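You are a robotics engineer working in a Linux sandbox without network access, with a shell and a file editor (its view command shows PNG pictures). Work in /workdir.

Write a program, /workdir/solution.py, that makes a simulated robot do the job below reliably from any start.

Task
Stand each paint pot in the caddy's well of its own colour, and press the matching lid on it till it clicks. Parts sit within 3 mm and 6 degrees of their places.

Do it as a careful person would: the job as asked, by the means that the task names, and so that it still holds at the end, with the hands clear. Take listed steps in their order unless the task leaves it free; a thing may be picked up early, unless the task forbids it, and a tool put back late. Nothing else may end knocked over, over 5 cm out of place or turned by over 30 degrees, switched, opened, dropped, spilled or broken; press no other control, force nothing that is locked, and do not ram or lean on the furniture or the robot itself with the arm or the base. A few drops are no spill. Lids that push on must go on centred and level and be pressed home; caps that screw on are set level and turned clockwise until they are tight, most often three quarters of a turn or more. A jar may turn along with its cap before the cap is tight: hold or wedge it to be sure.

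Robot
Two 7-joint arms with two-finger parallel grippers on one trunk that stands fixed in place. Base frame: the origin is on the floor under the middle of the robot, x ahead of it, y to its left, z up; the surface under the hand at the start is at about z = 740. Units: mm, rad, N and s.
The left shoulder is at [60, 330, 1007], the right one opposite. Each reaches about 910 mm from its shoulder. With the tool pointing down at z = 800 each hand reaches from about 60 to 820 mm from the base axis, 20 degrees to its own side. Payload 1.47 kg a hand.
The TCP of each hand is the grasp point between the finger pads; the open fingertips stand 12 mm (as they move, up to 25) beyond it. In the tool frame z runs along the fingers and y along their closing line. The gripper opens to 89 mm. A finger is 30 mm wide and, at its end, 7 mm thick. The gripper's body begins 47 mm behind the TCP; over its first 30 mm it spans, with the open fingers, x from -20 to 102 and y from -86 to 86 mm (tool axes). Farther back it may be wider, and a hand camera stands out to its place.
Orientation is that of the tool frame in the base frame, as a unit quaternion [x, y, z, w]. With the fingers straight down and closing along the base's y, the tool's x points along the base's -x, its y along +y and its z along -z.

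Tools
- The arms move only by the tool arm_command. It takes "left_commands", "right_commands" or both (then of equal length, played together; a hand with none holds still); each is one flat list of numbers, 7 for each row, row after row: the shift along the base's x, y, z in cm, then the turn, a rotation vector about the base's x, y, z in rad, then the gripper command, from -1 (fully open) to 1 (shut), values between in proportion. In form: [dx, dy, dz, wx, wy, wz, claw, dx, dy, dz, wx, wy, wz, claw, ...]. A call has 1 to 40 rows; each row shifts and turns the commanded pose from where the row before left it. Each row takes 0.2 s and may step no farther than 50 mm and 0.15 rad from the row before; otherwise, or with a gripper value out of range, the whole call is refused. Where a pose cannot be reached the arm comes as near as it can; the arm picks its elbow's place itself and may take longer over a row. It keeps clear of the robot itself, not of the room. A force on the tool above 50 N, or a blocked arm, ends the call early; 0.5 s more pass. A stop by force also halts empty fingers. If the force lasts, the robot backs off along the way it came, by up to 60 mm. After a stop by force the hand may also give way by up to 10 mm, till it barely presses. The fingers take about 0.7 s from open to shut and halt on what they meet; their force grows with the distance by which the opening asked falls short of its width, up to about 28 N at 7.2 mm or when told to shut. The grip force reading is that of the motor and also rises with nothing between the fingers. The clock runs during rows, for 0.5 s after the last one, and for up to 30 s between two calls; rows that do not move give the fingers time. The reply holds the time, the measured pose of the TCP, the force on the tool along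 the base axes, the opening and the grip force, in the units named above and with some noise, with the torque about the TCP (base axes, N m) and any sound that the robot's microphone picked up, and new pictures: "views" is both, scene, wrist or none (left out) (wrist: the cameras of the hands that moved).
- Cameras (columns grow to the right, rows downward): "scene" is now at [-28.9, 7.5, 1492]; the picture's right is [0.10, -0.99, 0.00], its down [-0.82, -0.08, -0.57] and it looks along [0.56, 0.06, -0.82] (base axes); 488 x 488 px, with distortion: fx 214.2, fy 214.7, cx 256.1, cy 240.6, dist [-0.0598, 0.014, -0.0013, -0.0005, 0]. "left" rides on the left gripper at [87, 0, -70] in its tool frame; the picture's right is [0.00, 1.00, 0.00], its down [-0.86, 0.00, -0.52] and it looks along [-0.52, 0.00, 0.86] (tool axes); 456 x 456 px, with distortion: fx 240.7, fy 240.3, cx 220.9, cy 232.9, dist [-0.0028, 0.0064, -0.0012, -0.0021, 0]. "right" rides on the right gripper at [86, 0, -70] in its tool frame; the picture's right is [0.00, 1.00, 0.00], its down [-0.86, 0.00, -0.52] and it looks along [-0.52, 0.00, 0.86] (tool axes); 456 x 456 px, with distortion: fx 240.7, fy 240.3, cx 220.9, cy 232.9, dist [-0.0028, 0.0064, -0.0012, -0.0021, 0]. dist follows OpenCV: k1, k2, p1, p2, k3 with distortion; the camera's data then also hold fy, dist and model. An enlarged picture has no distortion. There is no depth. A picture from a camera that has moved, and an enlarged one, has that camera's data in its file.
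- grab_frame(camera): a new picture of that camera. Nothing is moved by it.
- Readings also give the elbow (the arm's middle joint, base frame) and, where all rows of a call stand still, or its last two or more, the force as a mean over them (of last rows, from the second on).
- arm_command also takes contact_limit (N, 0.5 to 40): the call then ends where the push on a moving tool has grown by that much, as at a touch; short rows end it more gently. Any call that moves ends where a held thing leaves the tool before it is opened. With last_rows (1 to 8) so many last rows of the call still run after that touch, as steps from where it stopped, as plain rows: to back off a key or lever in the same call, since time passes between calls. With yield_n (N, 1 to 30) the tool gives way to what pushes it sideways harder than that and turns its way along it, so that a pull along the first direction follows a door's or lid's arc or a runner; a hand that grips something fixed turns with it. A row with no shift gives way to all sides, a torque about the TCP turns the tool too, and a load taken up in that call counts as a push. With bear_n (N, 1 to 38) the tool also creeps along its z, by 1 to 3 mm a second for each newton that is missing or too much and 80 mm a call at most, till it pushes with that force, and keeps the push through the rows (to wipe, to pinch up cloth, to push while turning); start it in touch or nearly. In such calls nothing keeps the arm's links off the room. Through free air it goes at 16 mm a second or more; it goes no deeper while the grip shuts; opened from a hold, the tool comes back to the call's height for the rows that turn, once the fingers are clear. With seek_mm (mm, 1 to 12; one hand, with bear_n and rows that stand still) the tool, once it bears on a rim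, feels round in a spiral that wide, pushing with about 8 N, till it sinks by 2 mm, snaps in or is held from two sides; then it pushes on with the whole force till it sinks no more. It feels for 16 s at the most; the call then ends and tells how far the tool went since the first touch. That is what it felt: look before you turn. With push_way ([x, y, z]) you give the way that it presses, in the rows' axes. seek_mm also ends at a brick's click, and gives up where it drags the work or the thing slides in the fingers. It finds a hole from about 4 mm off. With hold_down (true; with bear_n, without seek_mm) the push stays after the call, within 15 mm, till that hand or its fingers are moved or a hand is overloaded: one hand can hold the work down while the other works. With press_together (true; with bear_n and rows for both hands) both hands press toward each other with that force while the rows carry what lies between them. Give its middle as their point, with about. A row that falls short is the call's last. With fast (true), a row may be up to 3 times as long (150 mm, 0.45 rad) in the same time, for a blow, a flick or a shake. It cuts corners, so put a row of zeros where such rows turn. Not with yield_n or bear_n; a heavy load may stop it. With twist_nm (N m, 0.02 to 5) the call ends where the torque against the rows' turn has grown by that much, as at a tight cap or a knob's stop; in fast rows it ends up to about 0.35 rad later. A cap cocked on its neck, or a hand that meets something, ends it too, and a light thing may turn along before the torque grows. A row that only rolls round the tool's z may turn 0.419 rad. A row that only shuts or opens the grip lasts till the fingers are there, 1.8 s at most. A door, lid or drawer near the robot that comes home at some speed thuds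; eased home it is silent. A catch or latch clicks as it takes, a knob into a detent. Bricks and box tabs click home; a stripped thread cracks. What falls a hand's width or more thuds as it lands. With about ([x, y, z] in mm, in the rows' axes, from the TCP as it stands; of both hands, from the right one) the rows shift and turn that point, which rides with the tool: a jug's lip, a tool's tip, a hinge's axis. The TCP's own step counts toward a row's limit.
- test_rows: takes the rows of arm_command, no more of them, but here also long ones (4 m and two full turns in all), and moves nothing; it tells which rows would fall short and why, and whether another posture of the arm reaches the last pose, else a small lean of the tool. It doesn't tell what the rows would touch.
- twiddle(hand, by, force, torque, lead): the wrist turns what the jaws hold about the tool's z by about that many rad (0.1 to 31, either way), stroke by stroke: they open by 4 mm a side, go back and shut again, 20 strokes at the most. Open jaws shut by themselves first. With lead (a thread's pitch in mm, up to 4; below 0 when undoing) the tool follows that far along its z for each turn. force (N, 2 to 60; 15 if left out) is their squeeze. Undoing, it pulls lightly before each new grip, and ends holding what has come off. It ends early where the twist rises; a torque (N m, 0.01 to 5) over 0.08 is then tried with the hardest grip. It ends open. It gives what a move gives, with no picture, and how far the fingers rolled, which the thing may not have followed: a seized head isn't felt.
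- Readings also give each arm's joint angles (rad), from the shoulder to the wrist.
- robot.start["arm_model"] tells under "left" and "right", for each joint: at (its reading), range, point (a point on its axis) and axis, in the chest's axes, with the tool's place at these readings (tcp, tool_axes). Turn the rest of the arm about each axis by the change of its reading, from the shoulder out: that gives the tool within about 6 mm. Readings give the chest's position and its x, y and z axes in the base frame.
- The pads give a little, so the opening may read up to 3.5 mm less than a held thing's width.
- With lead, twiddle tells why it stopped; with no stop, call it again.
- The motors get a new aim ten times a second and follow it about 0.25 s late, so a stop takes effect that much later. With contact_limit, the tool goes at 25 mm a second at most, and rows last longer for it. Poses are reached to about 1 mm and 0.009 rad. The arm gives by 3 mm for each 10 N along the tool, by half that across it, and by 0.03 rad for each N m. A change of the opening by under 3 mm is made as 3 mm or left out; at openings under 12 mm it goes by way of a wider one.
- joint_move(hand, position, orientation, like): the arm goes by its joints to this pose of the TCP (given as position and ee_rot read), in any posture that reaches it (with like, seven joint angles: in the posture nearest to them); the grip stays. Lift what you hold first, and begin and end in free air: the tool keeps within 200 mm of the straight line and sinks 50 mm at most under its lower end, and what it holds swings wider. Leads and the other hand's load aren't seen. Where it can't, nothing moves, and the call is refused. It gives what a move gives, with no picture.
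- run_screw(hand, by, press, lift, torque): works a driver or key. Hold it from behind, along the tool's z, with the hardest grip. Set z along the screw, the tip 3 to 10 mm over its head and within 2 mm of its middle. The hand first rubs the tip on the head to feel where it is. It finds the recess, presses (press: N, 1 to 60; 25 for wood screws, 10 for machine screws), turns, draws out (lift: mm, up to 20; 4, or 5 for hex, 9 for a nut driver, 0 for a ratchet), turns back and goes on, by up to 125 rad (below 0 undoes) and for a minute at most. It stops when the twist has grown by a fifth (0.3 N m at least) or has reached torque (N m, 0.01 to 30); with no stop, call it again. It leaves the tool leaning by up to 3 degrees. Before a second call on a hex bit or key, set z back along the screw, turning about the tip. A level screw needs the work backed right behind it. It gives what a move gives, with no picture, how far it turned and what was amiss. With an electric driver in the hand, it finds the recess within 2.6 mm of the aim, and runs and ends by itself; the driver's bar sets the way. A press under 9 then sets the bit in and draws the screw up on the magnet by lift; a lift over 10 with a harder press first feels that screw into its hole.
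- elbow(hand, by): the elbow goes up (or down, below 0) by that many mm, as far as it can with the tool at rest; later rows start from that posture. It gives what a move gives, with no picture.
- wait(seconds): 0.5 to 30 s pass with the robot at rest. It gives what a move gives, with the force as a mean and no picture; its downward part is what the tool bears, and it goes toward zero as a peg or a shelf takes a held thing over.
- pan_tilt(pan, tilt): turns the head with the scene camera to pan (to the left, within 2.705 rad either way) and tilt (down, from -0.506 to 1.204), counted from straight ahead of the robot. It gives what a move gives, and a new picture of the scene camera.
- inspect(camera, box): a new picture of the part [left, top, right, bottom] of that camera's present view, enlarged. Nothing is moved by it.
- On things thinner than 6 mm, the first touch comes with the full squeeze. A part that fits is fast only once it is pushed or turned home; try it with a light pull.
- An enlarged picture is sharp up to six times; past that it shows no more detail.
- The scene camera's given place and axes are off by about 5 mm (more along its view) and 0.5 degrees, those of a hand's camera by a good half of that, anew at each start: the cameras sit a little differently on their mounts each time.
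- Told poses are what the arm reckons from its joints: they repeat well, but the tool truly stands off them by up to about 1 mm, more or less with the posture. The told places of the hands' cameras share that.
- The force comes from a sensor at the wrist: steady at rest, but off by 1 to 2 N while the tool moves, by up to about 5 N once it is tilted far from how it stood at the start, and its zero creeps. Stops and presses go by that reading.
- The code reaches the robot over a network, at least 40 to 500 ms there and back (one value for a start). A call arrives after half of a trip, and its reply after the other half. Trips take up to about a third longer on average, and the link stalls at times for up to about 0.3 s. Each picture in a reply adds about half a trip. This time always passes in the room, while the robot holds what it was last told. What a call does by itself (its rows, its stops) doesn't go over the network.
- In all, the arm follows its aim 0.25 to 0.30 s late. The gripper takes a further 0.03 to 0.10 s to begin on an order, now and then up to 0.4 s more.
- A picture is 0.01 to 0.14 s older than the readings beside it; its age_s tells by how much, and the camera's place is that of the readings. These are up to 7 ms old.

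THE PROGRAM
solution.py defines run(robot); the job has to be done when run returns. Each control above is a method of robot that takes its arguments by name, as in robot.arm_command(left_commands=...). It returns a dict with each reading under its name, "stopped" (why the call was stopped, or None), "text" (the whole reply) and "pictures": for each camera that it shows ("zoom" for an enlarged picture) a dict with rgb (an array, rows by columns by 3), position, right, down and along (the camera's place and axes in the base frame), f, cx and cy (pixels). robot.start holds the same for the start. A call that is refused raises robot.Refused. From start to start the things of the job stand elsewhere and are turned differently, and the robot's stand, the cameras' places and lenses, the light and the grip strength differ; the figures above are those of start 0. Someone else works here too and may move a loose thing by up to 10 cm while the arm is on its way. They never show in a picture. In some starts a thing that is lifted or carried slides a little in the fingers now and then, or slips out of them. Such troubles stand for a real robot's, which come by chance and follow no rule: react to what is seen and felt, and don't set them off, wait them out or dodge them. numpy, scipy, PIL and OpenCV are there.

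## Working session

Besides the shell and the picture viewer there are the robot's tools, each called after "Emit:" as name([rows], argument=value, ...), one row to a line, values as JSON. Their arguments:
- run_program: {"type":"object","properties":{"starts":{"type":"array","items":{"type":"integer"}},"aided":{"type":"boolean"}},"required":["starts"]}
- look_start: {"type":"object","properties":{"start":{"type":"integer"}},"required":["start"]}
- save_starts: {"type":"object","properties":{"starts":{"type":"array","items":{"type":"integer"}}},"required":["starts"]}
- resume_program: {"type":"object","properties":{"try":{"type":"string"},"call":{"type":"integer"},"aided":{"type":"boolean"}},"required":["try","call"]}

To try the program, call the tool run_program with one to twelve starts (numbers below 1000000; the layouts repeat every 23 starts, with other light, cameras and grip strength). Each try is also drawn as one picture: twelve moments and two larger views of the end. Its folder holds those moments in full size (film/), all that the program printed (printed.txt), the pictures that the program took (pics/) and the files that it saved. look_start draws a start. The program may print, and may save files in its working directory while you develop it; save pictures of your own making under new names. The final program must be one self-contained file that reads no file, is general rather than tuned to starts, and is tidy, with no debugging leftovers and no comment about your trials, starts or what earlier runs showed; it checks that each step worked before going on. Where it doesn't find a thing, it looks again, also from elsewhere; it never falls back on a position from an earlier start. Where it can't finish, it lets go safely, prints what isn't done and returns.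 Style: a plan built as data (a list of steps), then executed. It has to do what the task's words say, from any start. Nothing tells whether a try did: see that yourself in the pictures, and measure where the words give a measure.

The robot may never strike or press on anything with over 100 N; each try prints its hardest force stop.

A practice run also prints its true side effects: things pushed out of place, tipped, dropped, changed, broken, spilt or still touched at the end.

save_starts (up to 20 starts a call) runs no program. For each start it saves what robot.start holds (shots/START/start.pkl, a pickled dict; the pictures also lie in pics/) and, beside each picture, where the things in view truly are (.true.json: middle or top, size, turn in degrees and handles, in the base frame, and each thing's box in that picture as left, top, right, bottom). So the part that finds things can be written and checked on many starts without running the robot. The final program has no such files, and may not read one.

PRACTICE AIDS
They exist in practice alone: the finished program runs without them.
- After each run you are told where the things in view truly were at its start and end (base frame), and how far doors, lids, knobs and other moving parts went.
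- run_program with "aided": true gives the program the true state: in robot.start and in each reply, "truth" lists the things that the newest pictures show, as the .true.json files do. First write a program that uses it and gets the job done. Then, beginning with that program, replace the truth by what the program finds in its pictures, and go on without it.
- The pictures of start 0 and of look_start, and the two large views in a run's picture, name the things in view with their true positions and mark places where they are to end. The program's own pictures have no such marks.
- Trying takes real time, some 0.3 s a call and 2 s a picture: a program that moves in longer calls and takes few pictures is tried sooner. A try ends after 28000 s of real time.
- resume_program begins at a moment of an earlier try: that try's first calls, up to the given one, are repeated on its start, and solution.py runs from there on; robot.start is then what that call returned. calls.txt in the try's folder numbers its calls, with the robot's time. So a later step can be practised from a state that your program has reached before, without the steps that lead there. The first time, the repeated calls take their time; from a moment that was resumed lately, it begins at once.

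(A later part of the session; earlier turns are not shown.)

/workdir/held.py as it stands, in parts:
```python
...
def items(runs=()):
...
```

Emit:
run_program(starts=[1029,1030,1031,1032,1033,1034])

```text
start 1029: the program ran to its end; ended at 520 s after 316 calls; force stops 0; side effects: none; picture: runs/025_start1029/film.png
truly, at the start (base frame, mm): paint caddy middle [677.0, 28.0, 753.0], turned -95.0 degrees; red paint pot middle [374.0, 53.0, 759.0], turned 138.0 degrees; orange paint pot middle [539.0, 81.0, 759.0], turned -112.0 degrees; yellow paint pot middle [644.0, 340.0, 759.0], turned 8.0 degrees; green paint pot middle [577.0, 222.0, 759.0], turned 138.0 degrees; blue paint pot middle [587.0, 309.0, 759.0], turned -9.0 degrees; purple paint pot middle [462.0, 206.0, 759.0], turned -168.0 degrees; red pot lid middle [785.0, -248.0, 746.0], turned 8.0 degrees; orange pot lid middle [514.0, -251.0, 746.0], turned 119.0 degrees; yellow pot lid middle [507.0, -6.0, 746.0], turned 48.0 degrees; green pot lid middle [616.0, -308.0, 746.0], turned 135.0 degrees; blue pot lid middle [416.0, -328.0, 746.0], turned -88.0 degrees; purple pot lid middle [436.0, -116.0, 746.0], turned 140.0 degrees; painted ladybird middle [537.0, 420.0, 750.0], turned -90.0 degrees; red rose head middle [630.0, 421.0, 752.0], turned -90.0 degrees; pink daisy head middle [538.0, 505.0, 751.0], turned -90.0 degrees
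truly, at the end (base frame, mm): paint caddy middle [677.0, 28.0, 753.0], turned -95.0 degrees; red paint pot middle [641.0, 143.0, 771.0], turned 160.0 degrees; orange paint pot middle [703.0, 116.0, 771.0], turned -103.0 degrees; green paint pot middle [718.0, -8.0, 771.0], turned 122.0 degrees; blue paint pot middle [687.0, -63.0, 771.0], turned -40.0 degrees; purple paint pot middle [624.0, -80.0, 771.0], turned 164.0 degrees; red pot lid middle [641.0, 143.0, 788.0], turned 40.0 degrees; orange pot lid middle [703.0, 116.0, 788.0], turned 136.0 degrees; yellow pot lid middle [724.0, 58.0, 788.0], turned 62.0 degrees; green pot lid middle [718.0, -8.0, 788.0], turned 174.0 degrees; blue pot lid middle [687.0, -63.0, 788.0], turned -65.0 degrees; purple pot lid middle [624.0, -80.0, 788.0], turned 133.0 degrees; pink daisy head middle [538.0, 505.0, 751.0], turned -90.0 degrees; painted ladybird middle [537.0, 420.0, 750.0], turned -90.0 degrees; leaf pair middle [533.0, 600.0, 746.0], turned 9.0 degrees; yellow daisy head middle [628.0, 505.0, 751.0], turned -90.0 degrees
All pots stand in their wells, lids clicked on.

start 1030: the program ran to its end; ended at 693 s after 334 calls; force stops 0; side effects: none; picture: runs/025_start1030/film.png
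truly, at the start (base frame, mm): paint caddy middle [486.0, -94.0, 753.0], turned -173.0 degrees; red paint pot middle [564.0, 192.0, 759.0], turned 54.0 degrees; orange paint pot middle [471.0, 121.0, 759.0], turned -122.0 degrees; yellow paint pot middle [738.0, 75.0, 759.0], turned 173.0 degrees; green paint pot middle [721.0, 210.0, 759.0], turned -114.0 degrees; blue paint pot middle [553.0, 65.0, 759.0], turned -50.0 degrees; purple paint pot middle [446.0, 38.0, 759.0], turned 93.0 degrees; red pot lid middle [768.0, -32.0, 746.0], turned 104.0 degrees; orange pot lid middle [718.0, -210.0, 746.0], turned -67.0 degrees; yellow pot lid middle [580.0, -401.0, 746.0], turned -128.0 degrees; green pot lid middle [433.0, -283.0, 746.0], turned 43.0 degrees; blue pot lid middle [515.0, -273.0, 746.0], turned -159.0 degrees; purple pot lid middle [680.0, -48.0, 746.0], turned -99.0 degrees; painted ladybird middle [537.0, 370.0, 750.0], turned -90.0 degrees; red rose head middle [630.0, 371.0, 752.0], turned -90.0 degrees; pink daisy head middle [538.0, 455.0, 751.0], turned -90.0 degrees
truly, at the end (base frame, mm): paint caddy middle [486.0, -94.0, 753.0], turned -173.0 degrees; red paint pot middle [592.0, -36.0, 771.0], turned 36.0 degrees; orange paint pot middle [578.0, -101.0, 771.0], turned -135.0 degrees; yellow paint pot middle [524.0, -133.0, 771.0], turned 148.0 degrees; green paint pot middle [459.0, -142.0, 771.0], turned -153.0 degrees; blue paint pot middle [400.0, -123.0, 771.0], turned -71.0 degrees; purple paint pot middle [369.0, -64.0, 771.0], turned 77.0 degrees; red pot lid middle [592.0, -36.0, 788.0], turned 108.0 degrees; orange pot lid middle [578.0, -101.0, 788.0], turned -53.0 degrees; yellow pot lid middle [524.0, -133.0, 788.0],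 turned -97.0 degrees; green pot lid middle [459.0, -142.0, 788.0], turned 62.0 degrees; blue pot lid middle [400.0, -123.0, 788.0], turned -134.0 degrees; purple pot lid middle [369.0, -64.0, 788.0], turned -83.0 degrees; pink daisy head middle [538.0, 455.0, 751.0], turned -90.0 degrees; leaf pair middle [533.0, 550.0, 746.0], turned 9.0 degrees; painted ladybird middle [537.0, 370.0, 750.0], turned -90.0 degrees
Setback: the blue pot isn't where it was.
All pots stand in their wells, lids clicked on.

start 1031: the program ran to its end; ended at 638 s after 314 calls; force stops 0; side effects: none; picture: runs/025_start1031/film.png
truly, at the start (base frame, mm): paint caddy middle [681.0, -30.0, 753.0], turned -89.0 degrees; red paint pot middle [448.0, 269.0, 759.0], turned 15.0 degrees; orange paint pot middle [404.0, -10.0, 759.0], turned 146.0 degrees; yellow paint pot middle [690.0, 189.0, 759.0], turned -107.0 degrees; green paint pot middle [783.0, 205.0, 759.0], turned 68.0 degrees; blue paint pot middle [425.0, 57.0, 759.0], turned 39.0 degrees; purple paint pot middle [588.0, 338.0, 759.0], turned -61.0 degrees; red pot lid middle [612.0, -231.0, 746.0], turned -58.0 degrees; orange pot lid middle [489.0, -191.0, 746.0], turned 112.0 degrees; yellow pot lid middle [528.0, -79.0, 746.0], turned -37.0 degrees; green pot lid middle [737.0, -303.0, 746.0], turned 62.0 degrees; blue pot lid middle [635.0, -380.0, 746.0], turned -147.0 degrees; purple pot lid middle [881.0, -378.0, 746.0], turned -135.0 degrees
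truly, at the end (base frame, mm): paint caddy middle [681.0, -30.0, 753.0], turned -89.0 degrees; red paint pot middle [635.0, 81.0, 771.0], turned 0.0 degrees; orange paint pot middle [697.0, 61.0, 771.0], turned 167.0 degrees; yellow paint pot middle [725.0, 4.0, 771.0], turned -121.0 degrees; green paint pot middle [726.0, -62.0, 771.0], turned 46.0 degrees; blue paint pot middle [702.0, -119.0, 771.0], turned 9.0 degrees; purple paint pot middle [640.0, -143.0, 771.0], turned -101.0 degrees; red pot lid middle [635.0, 81.0, 788.0], turned -33.0 degrees; orange pot lid middle [697.0, 61.0, 788.0], turned 141.0 degrees; yellow pot lid middle [725.0, 4.0, 788.0], turned -22.0 degrees; green pot lid middle [726.0, -62.0, 788.0], turned 112.0 degrees; blue pot lid middle [702.0, -119.0, 788.0], turned -124.0 degrees; purple pot lid middle [640.0, -143.0, 788.0], turned -143.0 degrees; pink daisy head middle [538.0, 505.0, 751.0], turned -90.0 degrees; painted ladybird middle [537.0, 420.0, 750.0], turned -90.0 degrees; leaf pair middle [533.0, 600.0, 746.0], turned 9.0 degrees
All pots stand in their wells, lids clicked on.

start 1032: the program ran to its end; ended at 539 s after 311 calls; force stops 0; side effects: none; picture: runs/025_start1032/film.png
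truly, at the start (base frame, mm): paint caddy middle [634.0, -40.0, 753.0], turned -90.0 degrees; red paint pot middle [655.0, 178.0, 759.0], turned 73.0 degrees; orange paint pot middle [411.0, 261.0, 759.0], turned 174.0 degrees; yellow paint pot middle [685.0, 336.0, 759.0], turned -155.0 degrees; green paint pot middle [514.0, 219.0, 759.0], turned 8.0 degrees; blue paint pot middle [460.0, 68.0, 759.0], turned 54.0 degrees; purple paint pot middle [393.0, 26.0, 759.0], turned 40.0 degrees; red pot lid middle [762.0, -11.0, 746.0], turned 142.0 degrees; orange pot lid middle [586.0, -333.0, 746.0], turned -117.0 degrees; yellow pot lid middle [560.0, -243.0, 746.0], turned -129.0 degrees; green pot lid middle [735.0, -280.0, 746.0], turned -156.0 degrees; blue pot lid middle [459.0, -50.0, 746.0], turned -100.0 degrees; purple pot lid middle [814.0, -315.0, 746.0], turned -112.0 degrees; painted ladybird middle [537.0, 420.0, 750.0], turned -90.0 degrees
truly, at the end (base frame, mm): paint caddy middle [634.0, -40.0, 753.0], turned -90.0 degrees; red paint pot middle [590.0, 72.0, 771.0], turned 61.0 degrees; orange paint pot middle [652.0, 49.0, 771.0], turned 160.0 degrees; yellow paint pot middle [678.0, -7.0, 771.0], turned 176.0 degrees; green paint pot middle [678.0, -73.0, 771.0], turned -20.0 degrees; blue paint pot middle [652.0, -130.0, 771.0], turned 27.0 degrees; purple paint pot middle [590.0, -152.0, 771.0], turned 12.0 degrees; red pot lid middle [590.0, 72.0, 788.0], turned 154.0 degrees; orange pot lid middle [652.0, 49.0, 788.0], turned -54.0 degrees; yellow pot lid middle [678.0, -7.0, 788.0], turned -111.0 degrees; green pot lid middle [678.0, -73.0, 788.0], turned -123.0 degrees; blue pot lid middle [652.0, -130.0, 788.0], turned -116.0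 degrees; purple pot lid middle [590.0, -152.0, 788.0], turned -94.0 degrees; pink daisy head middle [538.0, 505.0, 751.0], turned -90.0 degrees; painted ladybird middle [537.0, 420.0, 750.0], turned -90.0 degrees; leaf pair middle [533.0, 600.0, 746.0], turned 9.0 degrees
All pots stand in their wells, lids clicked on.

start 1033: the program ran to its end; ended at 601 s after 312 calls; force stops 0; side effects: none; picture: runs/025_start1033/film.png
truly, at the start (base frame, mm): paint caddy middle [626.0, 124.0, 753.0], turned -10.0 degrees; red paint pot middle [757.0, 323.0, 759.0], turned 124.0 degrees; orange paint pot middle [500.0, 349.0, 759.0], turned -68.0 degrees; yellow paint pot middle [599.0, 271.0, 759.0], turned -125.0 degrees; green paint pot middle [859.0, 303.0, 759.0], turned -158.0 degrees; blue paint pot middle [833.0, 146.0, 759.0], turned 155.0 degrees; purple paint pot middle [677.0, 319.0, 759.0], turned 54.0 degrees; red pot lid middle [761.0, -183.0, 746.0], turned 69.0 degrees; orange pot lid middle [652.0, -129.0, 746.0], turned 83.0 degrees; yellow pot lid middle [689.0, -290.0, 746.0], turned 48.0 degrees; green pot lid middle [725.0, -77.0, 746.0], turned 110.0 degrees; blue pot lid middle [865.0, -170.0, 746.0], turned 16.0 degrees; purple pot lid middle [576.0, -287.0, 746.0], turned 29.0 degrees; painted ladybird middle [637.0, 520.0, 750.0], turned -90.0 degrees; red rose head middle [730.0, 521.0, 752.0], turned -90.0 degrees; pink daisy head middle [638.0, 605.0, 751.0], turned -90.0 degrees
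truly, at the end (base frame, mm): paint caddy middle [626.0, 124.0, 753.0], turned -11.0 degrees; red paint pot middle [508.0, 100.0, 771.0], turned 97.0 degrees; orange paint pot middle [541.0, 158.0, 771.0], turned -90.0 degrees; yellow paint pot middle [602.0, 173.0, 771.0], turned -135.0 degrees; green paint pot middle [667.0, 161.0, 771.0], turned -172.0 degrees; blue paint pot middle [718.0, 125.0, 771.0], turned 151.0 degrees; purple paint pot middle [728.0, 60.0, 771.0], turned 34.0 degrees; red pot lid middle [508.0, 100.0, 788.0], turned 101.0 degrees; orange pot lid middle [541.0, 158.0, 788.0], turned 110.0 degrees; yellow pot lid middle [602.0, 173.0, 788.0], turned 87.0 degrees; green pot lid middle [667.0, 161.0, 788.0], turned 128.0 degrees; blue pot lid middle [718.0, 125.0, 788.0], turned 54.0 degrees; purple pot lid middle [728.0, 60.0, 788.0], turned 55.0 degrees; painted ladybird middle [637.0, 520.0, 750.0], turned -90.0 degrees; pink daisy head middle [638.0, 605.0, 751.0], turned -90.0 degrees; leaf pair middle [633.0, 700.0, 746.0], turned 9.0 degrees
All pots stand in their wells, lids clicked on.

start 1034: the program ran to its end; ended at 611 s after 379 calls; force stops 0; side effects: none; picture: runs/025_start1034/film.png
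truly, at the start (base frame, mm): paint caddy middle [658.0, -20.0, 753.0], turned -90.0 degrees; red paint pot middle [507.0, 264.0, 759.0], turned 160.0 degrees; orange paint pot middle [778.0, -15.0, 759.0], turned -10.0 degrees; yellow paint pot middle [656.0, 305.0, 759.0], turned 134.0 degrees; green paint pot middle [587.0, 213.0, 759.0], turned -158.0 degrees; blue paint pot middle [654.0, 178.0, 759.0], turned 49.0 degrees; purple paint pot middle [516.0, 75.0, 759.0], turned 133.0 degrees; red pot lid middle [598.0, -270.0, 746.0], turned -175.0 degrees; orange pot lid middle [767.0, -217.0, 746.0], turned 77.0 degrees; yellow pot lid middle [693.0, -256.0, 746.0], turned -139.0 degrees; green pot lid middle [463.0, -101.0, 746.0], turned 15.0 degrees; blue pot lid middle [466.0, -186.0, 746.0], turned -89.0 degrees; purple pot lid middle [335.0, -210.0, 746.0], turned 138.0 degrees; painted ladybird middle [537.0, 420.0, 750.0], turned -90.0 degrees; red rose head middle [630.0, 421.0, 752.0], turned -90.0 degrees
truly, at the end (base frame, mm): paint caddy middle [658.0, -20.0, 753.0], turned -90.0 degrees; red paint pot middle [614.0, 92.0, 771.0], turned 146.0 degrees; orange paint pot middle [675.0, 71.0, 771.0], turned -8.0 degrees; yellow paint pot middle [702.0, 13.0, 771.0], turned 110.0 degrees; green paint pot middle [702.0, -53.0, 771.0], turned -176.0 degrees; blue paint pot middle [676.0, -110.0, 771.0], turned 26.0 degrees; purple paint pot middle [615.0, -131.0, 771.0], turned 111.0 degrees; red pot lid middle [614.0, 92.0, 788.0], turned 125.0 degrees; orange pot lid middle [675.0, 71.0, 788.0], turned 132.0 degrees; yellow pot lid middle [702.0, 13.0, 788.0], turned -117.0 degrees; green pot lid middle [702.0, -53.0, 788.0], turned 62.0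 degrees; blue pot lid middle [676.0, -110.0, 788.0], turned -89.0 degrees; purple pot lid middle [615.0, -131.0, 788.0], turned 162.0 degrees; pink daisy head middle [538.0, 505.0, 751.0], turned -90.0 degrees; painted ladybird middle [537.0, 420.0, 750.0], turned -90.0 degrees; leaf pair middle [533.0, 600.0, 746.0], turned 9.0 degrees
Setback: the red lid slipped out of the fingers.
Setback: the green lid slipped out of the fingers.
All pots stand in their wells, lids clicked on.
```

View /workdir/runs/025_start1029/film.png

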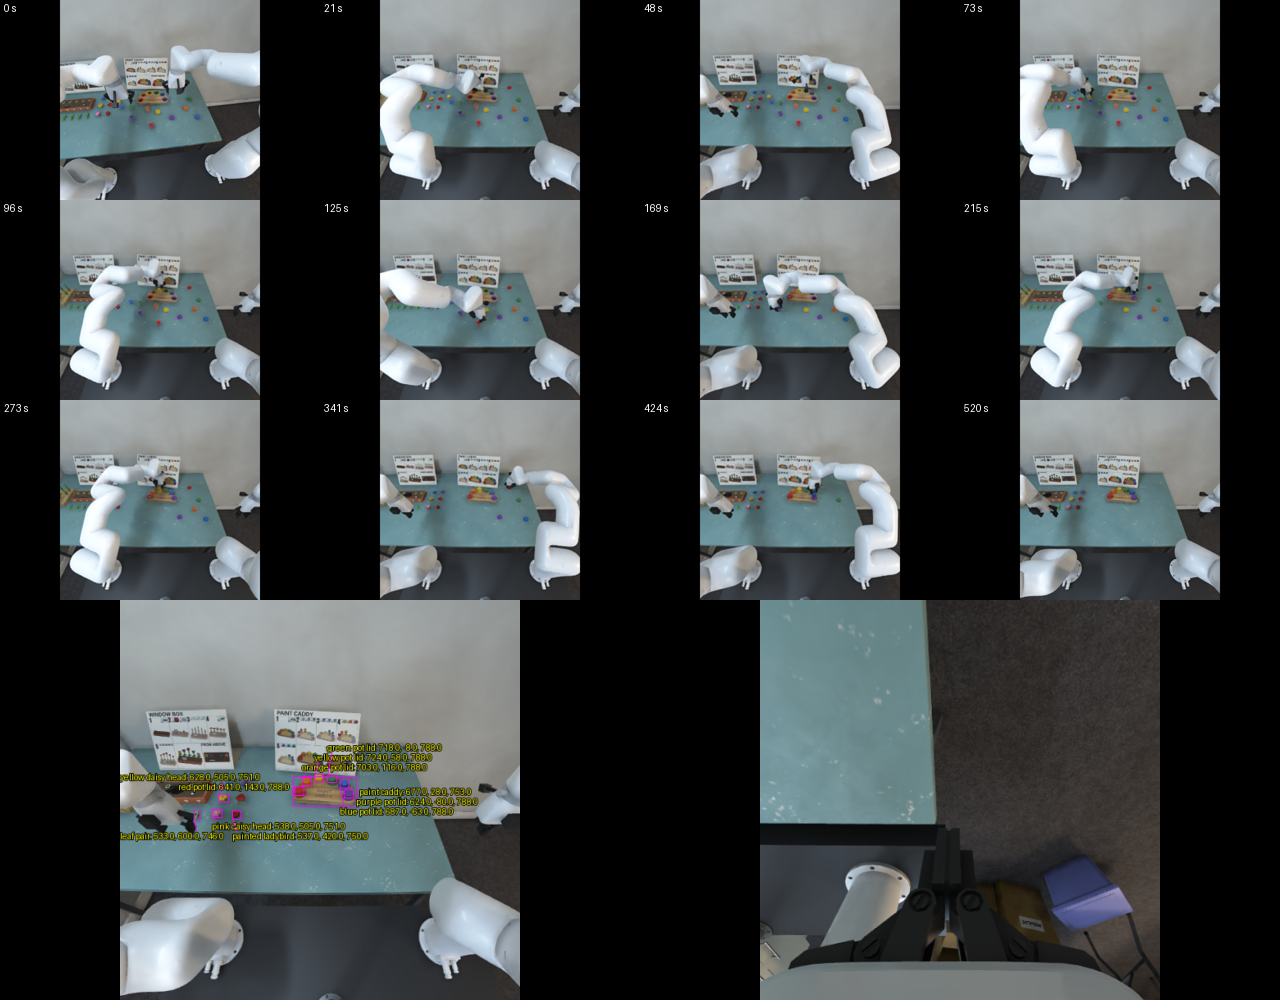

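View /workdir/runs/025_start1034/film.png

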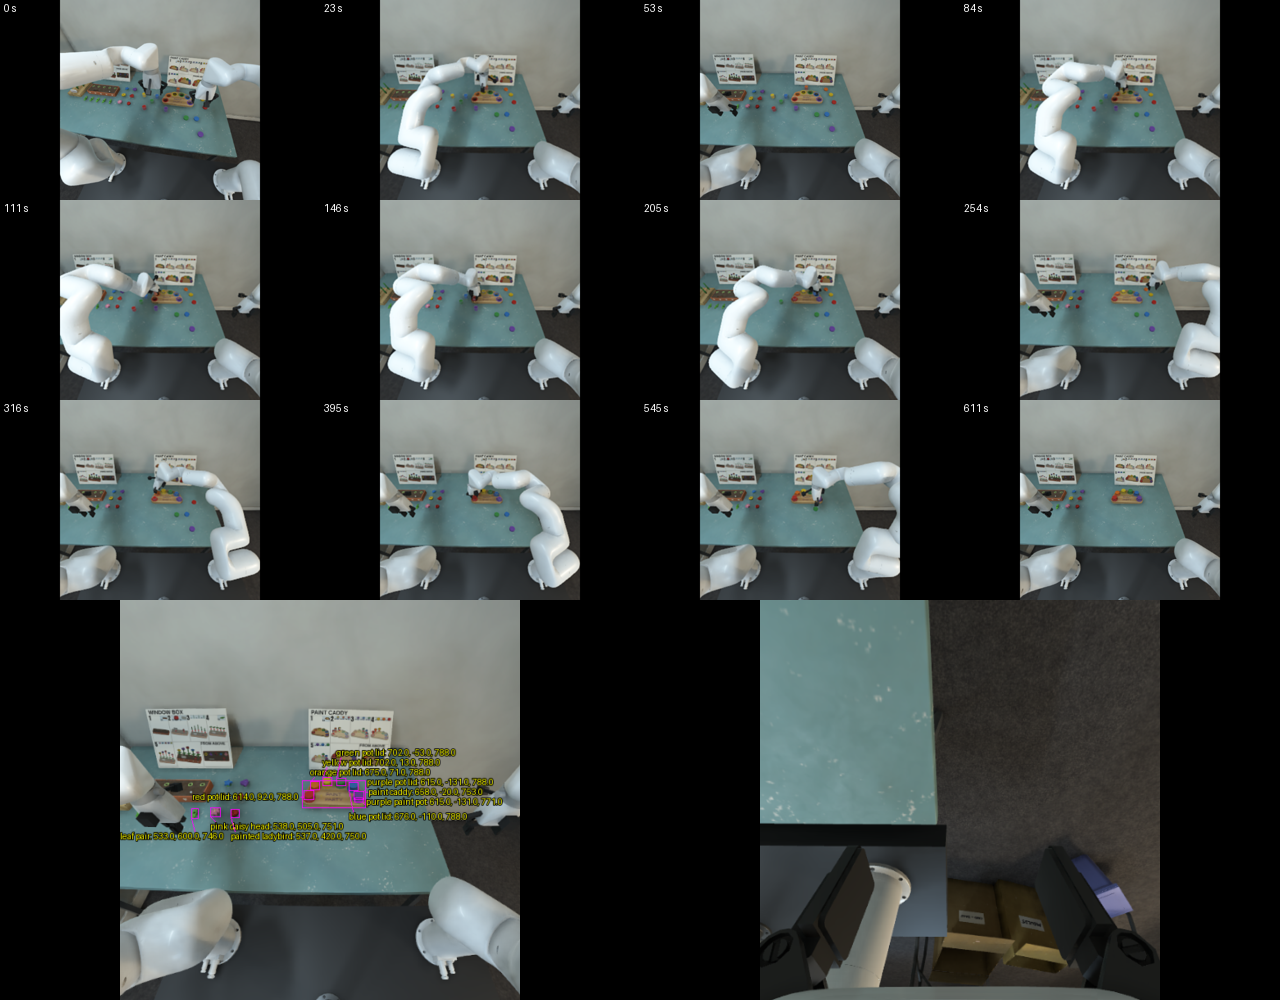

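```bash
cd /workdir && python3 - <<'E'
import numpy as np
W={"red": (-111.4, -43.8), "orange": (-89.5, 17.9), "yellow": (-32.8, 43.8),"green": (32.8, 43.8), "blue": (89.5, 17.9), "purple": (111.4, -43.8)}
R={1029:((677,28,-95),[(641,143),(703,116),(724,58),(718,-8),(687,-63),(624,-80)]),
1030:((486,-94,-173),[(592,-36),(578,-101),(524,-133),(459,-142),(400,-123),(369,-64)]),
1031:((681,-30,-89),[(635,81),(697,61),(725,4),(726,-62),(702,-119),(640,-143)]),
1032:((634,-40,-90),[(590,72),(652,49),(678,-7),(678,-73),(652,-130),(590,-152)]),
1033:((626,124,-11),[(508,100),(541,158),(602,173),(667,161),(718,125),(728,60)]),
1034:((658,-20,-90),[(614,92),(675,71),(702,13),(702,-53),(676,-110),(615,-131)])}
for s,((x,y,a),P) in R.items():
    a=np.radians(a);M=np.array([[np.cos(a),-np.sin(a)],[np.sin(a),np.cos(a)]])
    print(s,[round(float(np.linalg.norm(M@w+(x,y)-p)),1) for w,p in zip(W.values(),P)])
E
for d in runs/*_start10[1-3]*; do echo "$d: $(grep -h Setback $d/printed.txt | tr '\n' ' ')"; done; ls runs/025_start1029 runs/025_start1029/film; cmp solution.py final_a.py && echo unchanged
```

```text
1029 [2.1, 0.5, 1.3, 0.5, 0.3, 0.9]
1030 [1.2, 1.0, 0.5, 0.6, 0.7, 1.1]
1031 [0.5, 1.2, 0.9, 0.6, 1.6, 1.2]
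1032 [0.6, 0.5, 0.3, 0.3, 0.5, 0.6]
1033 [2.3, 0.9, 0.3, 0.5, 0.9, 1.0]
1034 [0.6, 1.7, 0.3, 0.3, 0.5, 0.9]
runs/023_start1012: 
runs/023_start1013: 
runs/023_start1014: 
runs/023_start1015: 
runs/023_start1016: 
runs/023_start1017: 
runs/023_start1018: 
runs/023_start1019: Setback: the green lid isn't where it was. 
runs/023_start1020: Setback: the yellow pot isn't where it was. 
runs/023_start1021: Setback: the yellow pot isn't where it was. Setback: the green pot slipped out of the fingers. 
runs/024_start1022: 
runs/024_start1023: Setback: the orange lid slipped out of the fingers. Setback: the green lid slipped out of the fingers. 
runs/024_start1024: 
runs/024_start1025: 
runs/024_start1026: 
runs/024_start1027: Setback: the yellow pot isn't where it was. 
runs/024_start1028: 
runs/025_start1029: 
runs/025_start1030: Setback: the blue pot isn't where it was. 
runs/025_start1031: 
runs/025_start1032: 
runs/025_start1033: 
runs/025_start1034: Setback: the red lid slipped out of the fingers. Setback: the green lid slipped out of the fingers. 
runs/025_start1029:
calls.txt
film
film.png
pics
printed.txt
solution.py

runs/025_start1029/film:
00_0s.png
01_21s.png
02_48s.png
03_73s.png
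04_96s.png
05_125s.png
06_169s.png
07_215s.png
08_273s.png
09_341s.png
10_424s.png
11_520s.png
unchanged
```

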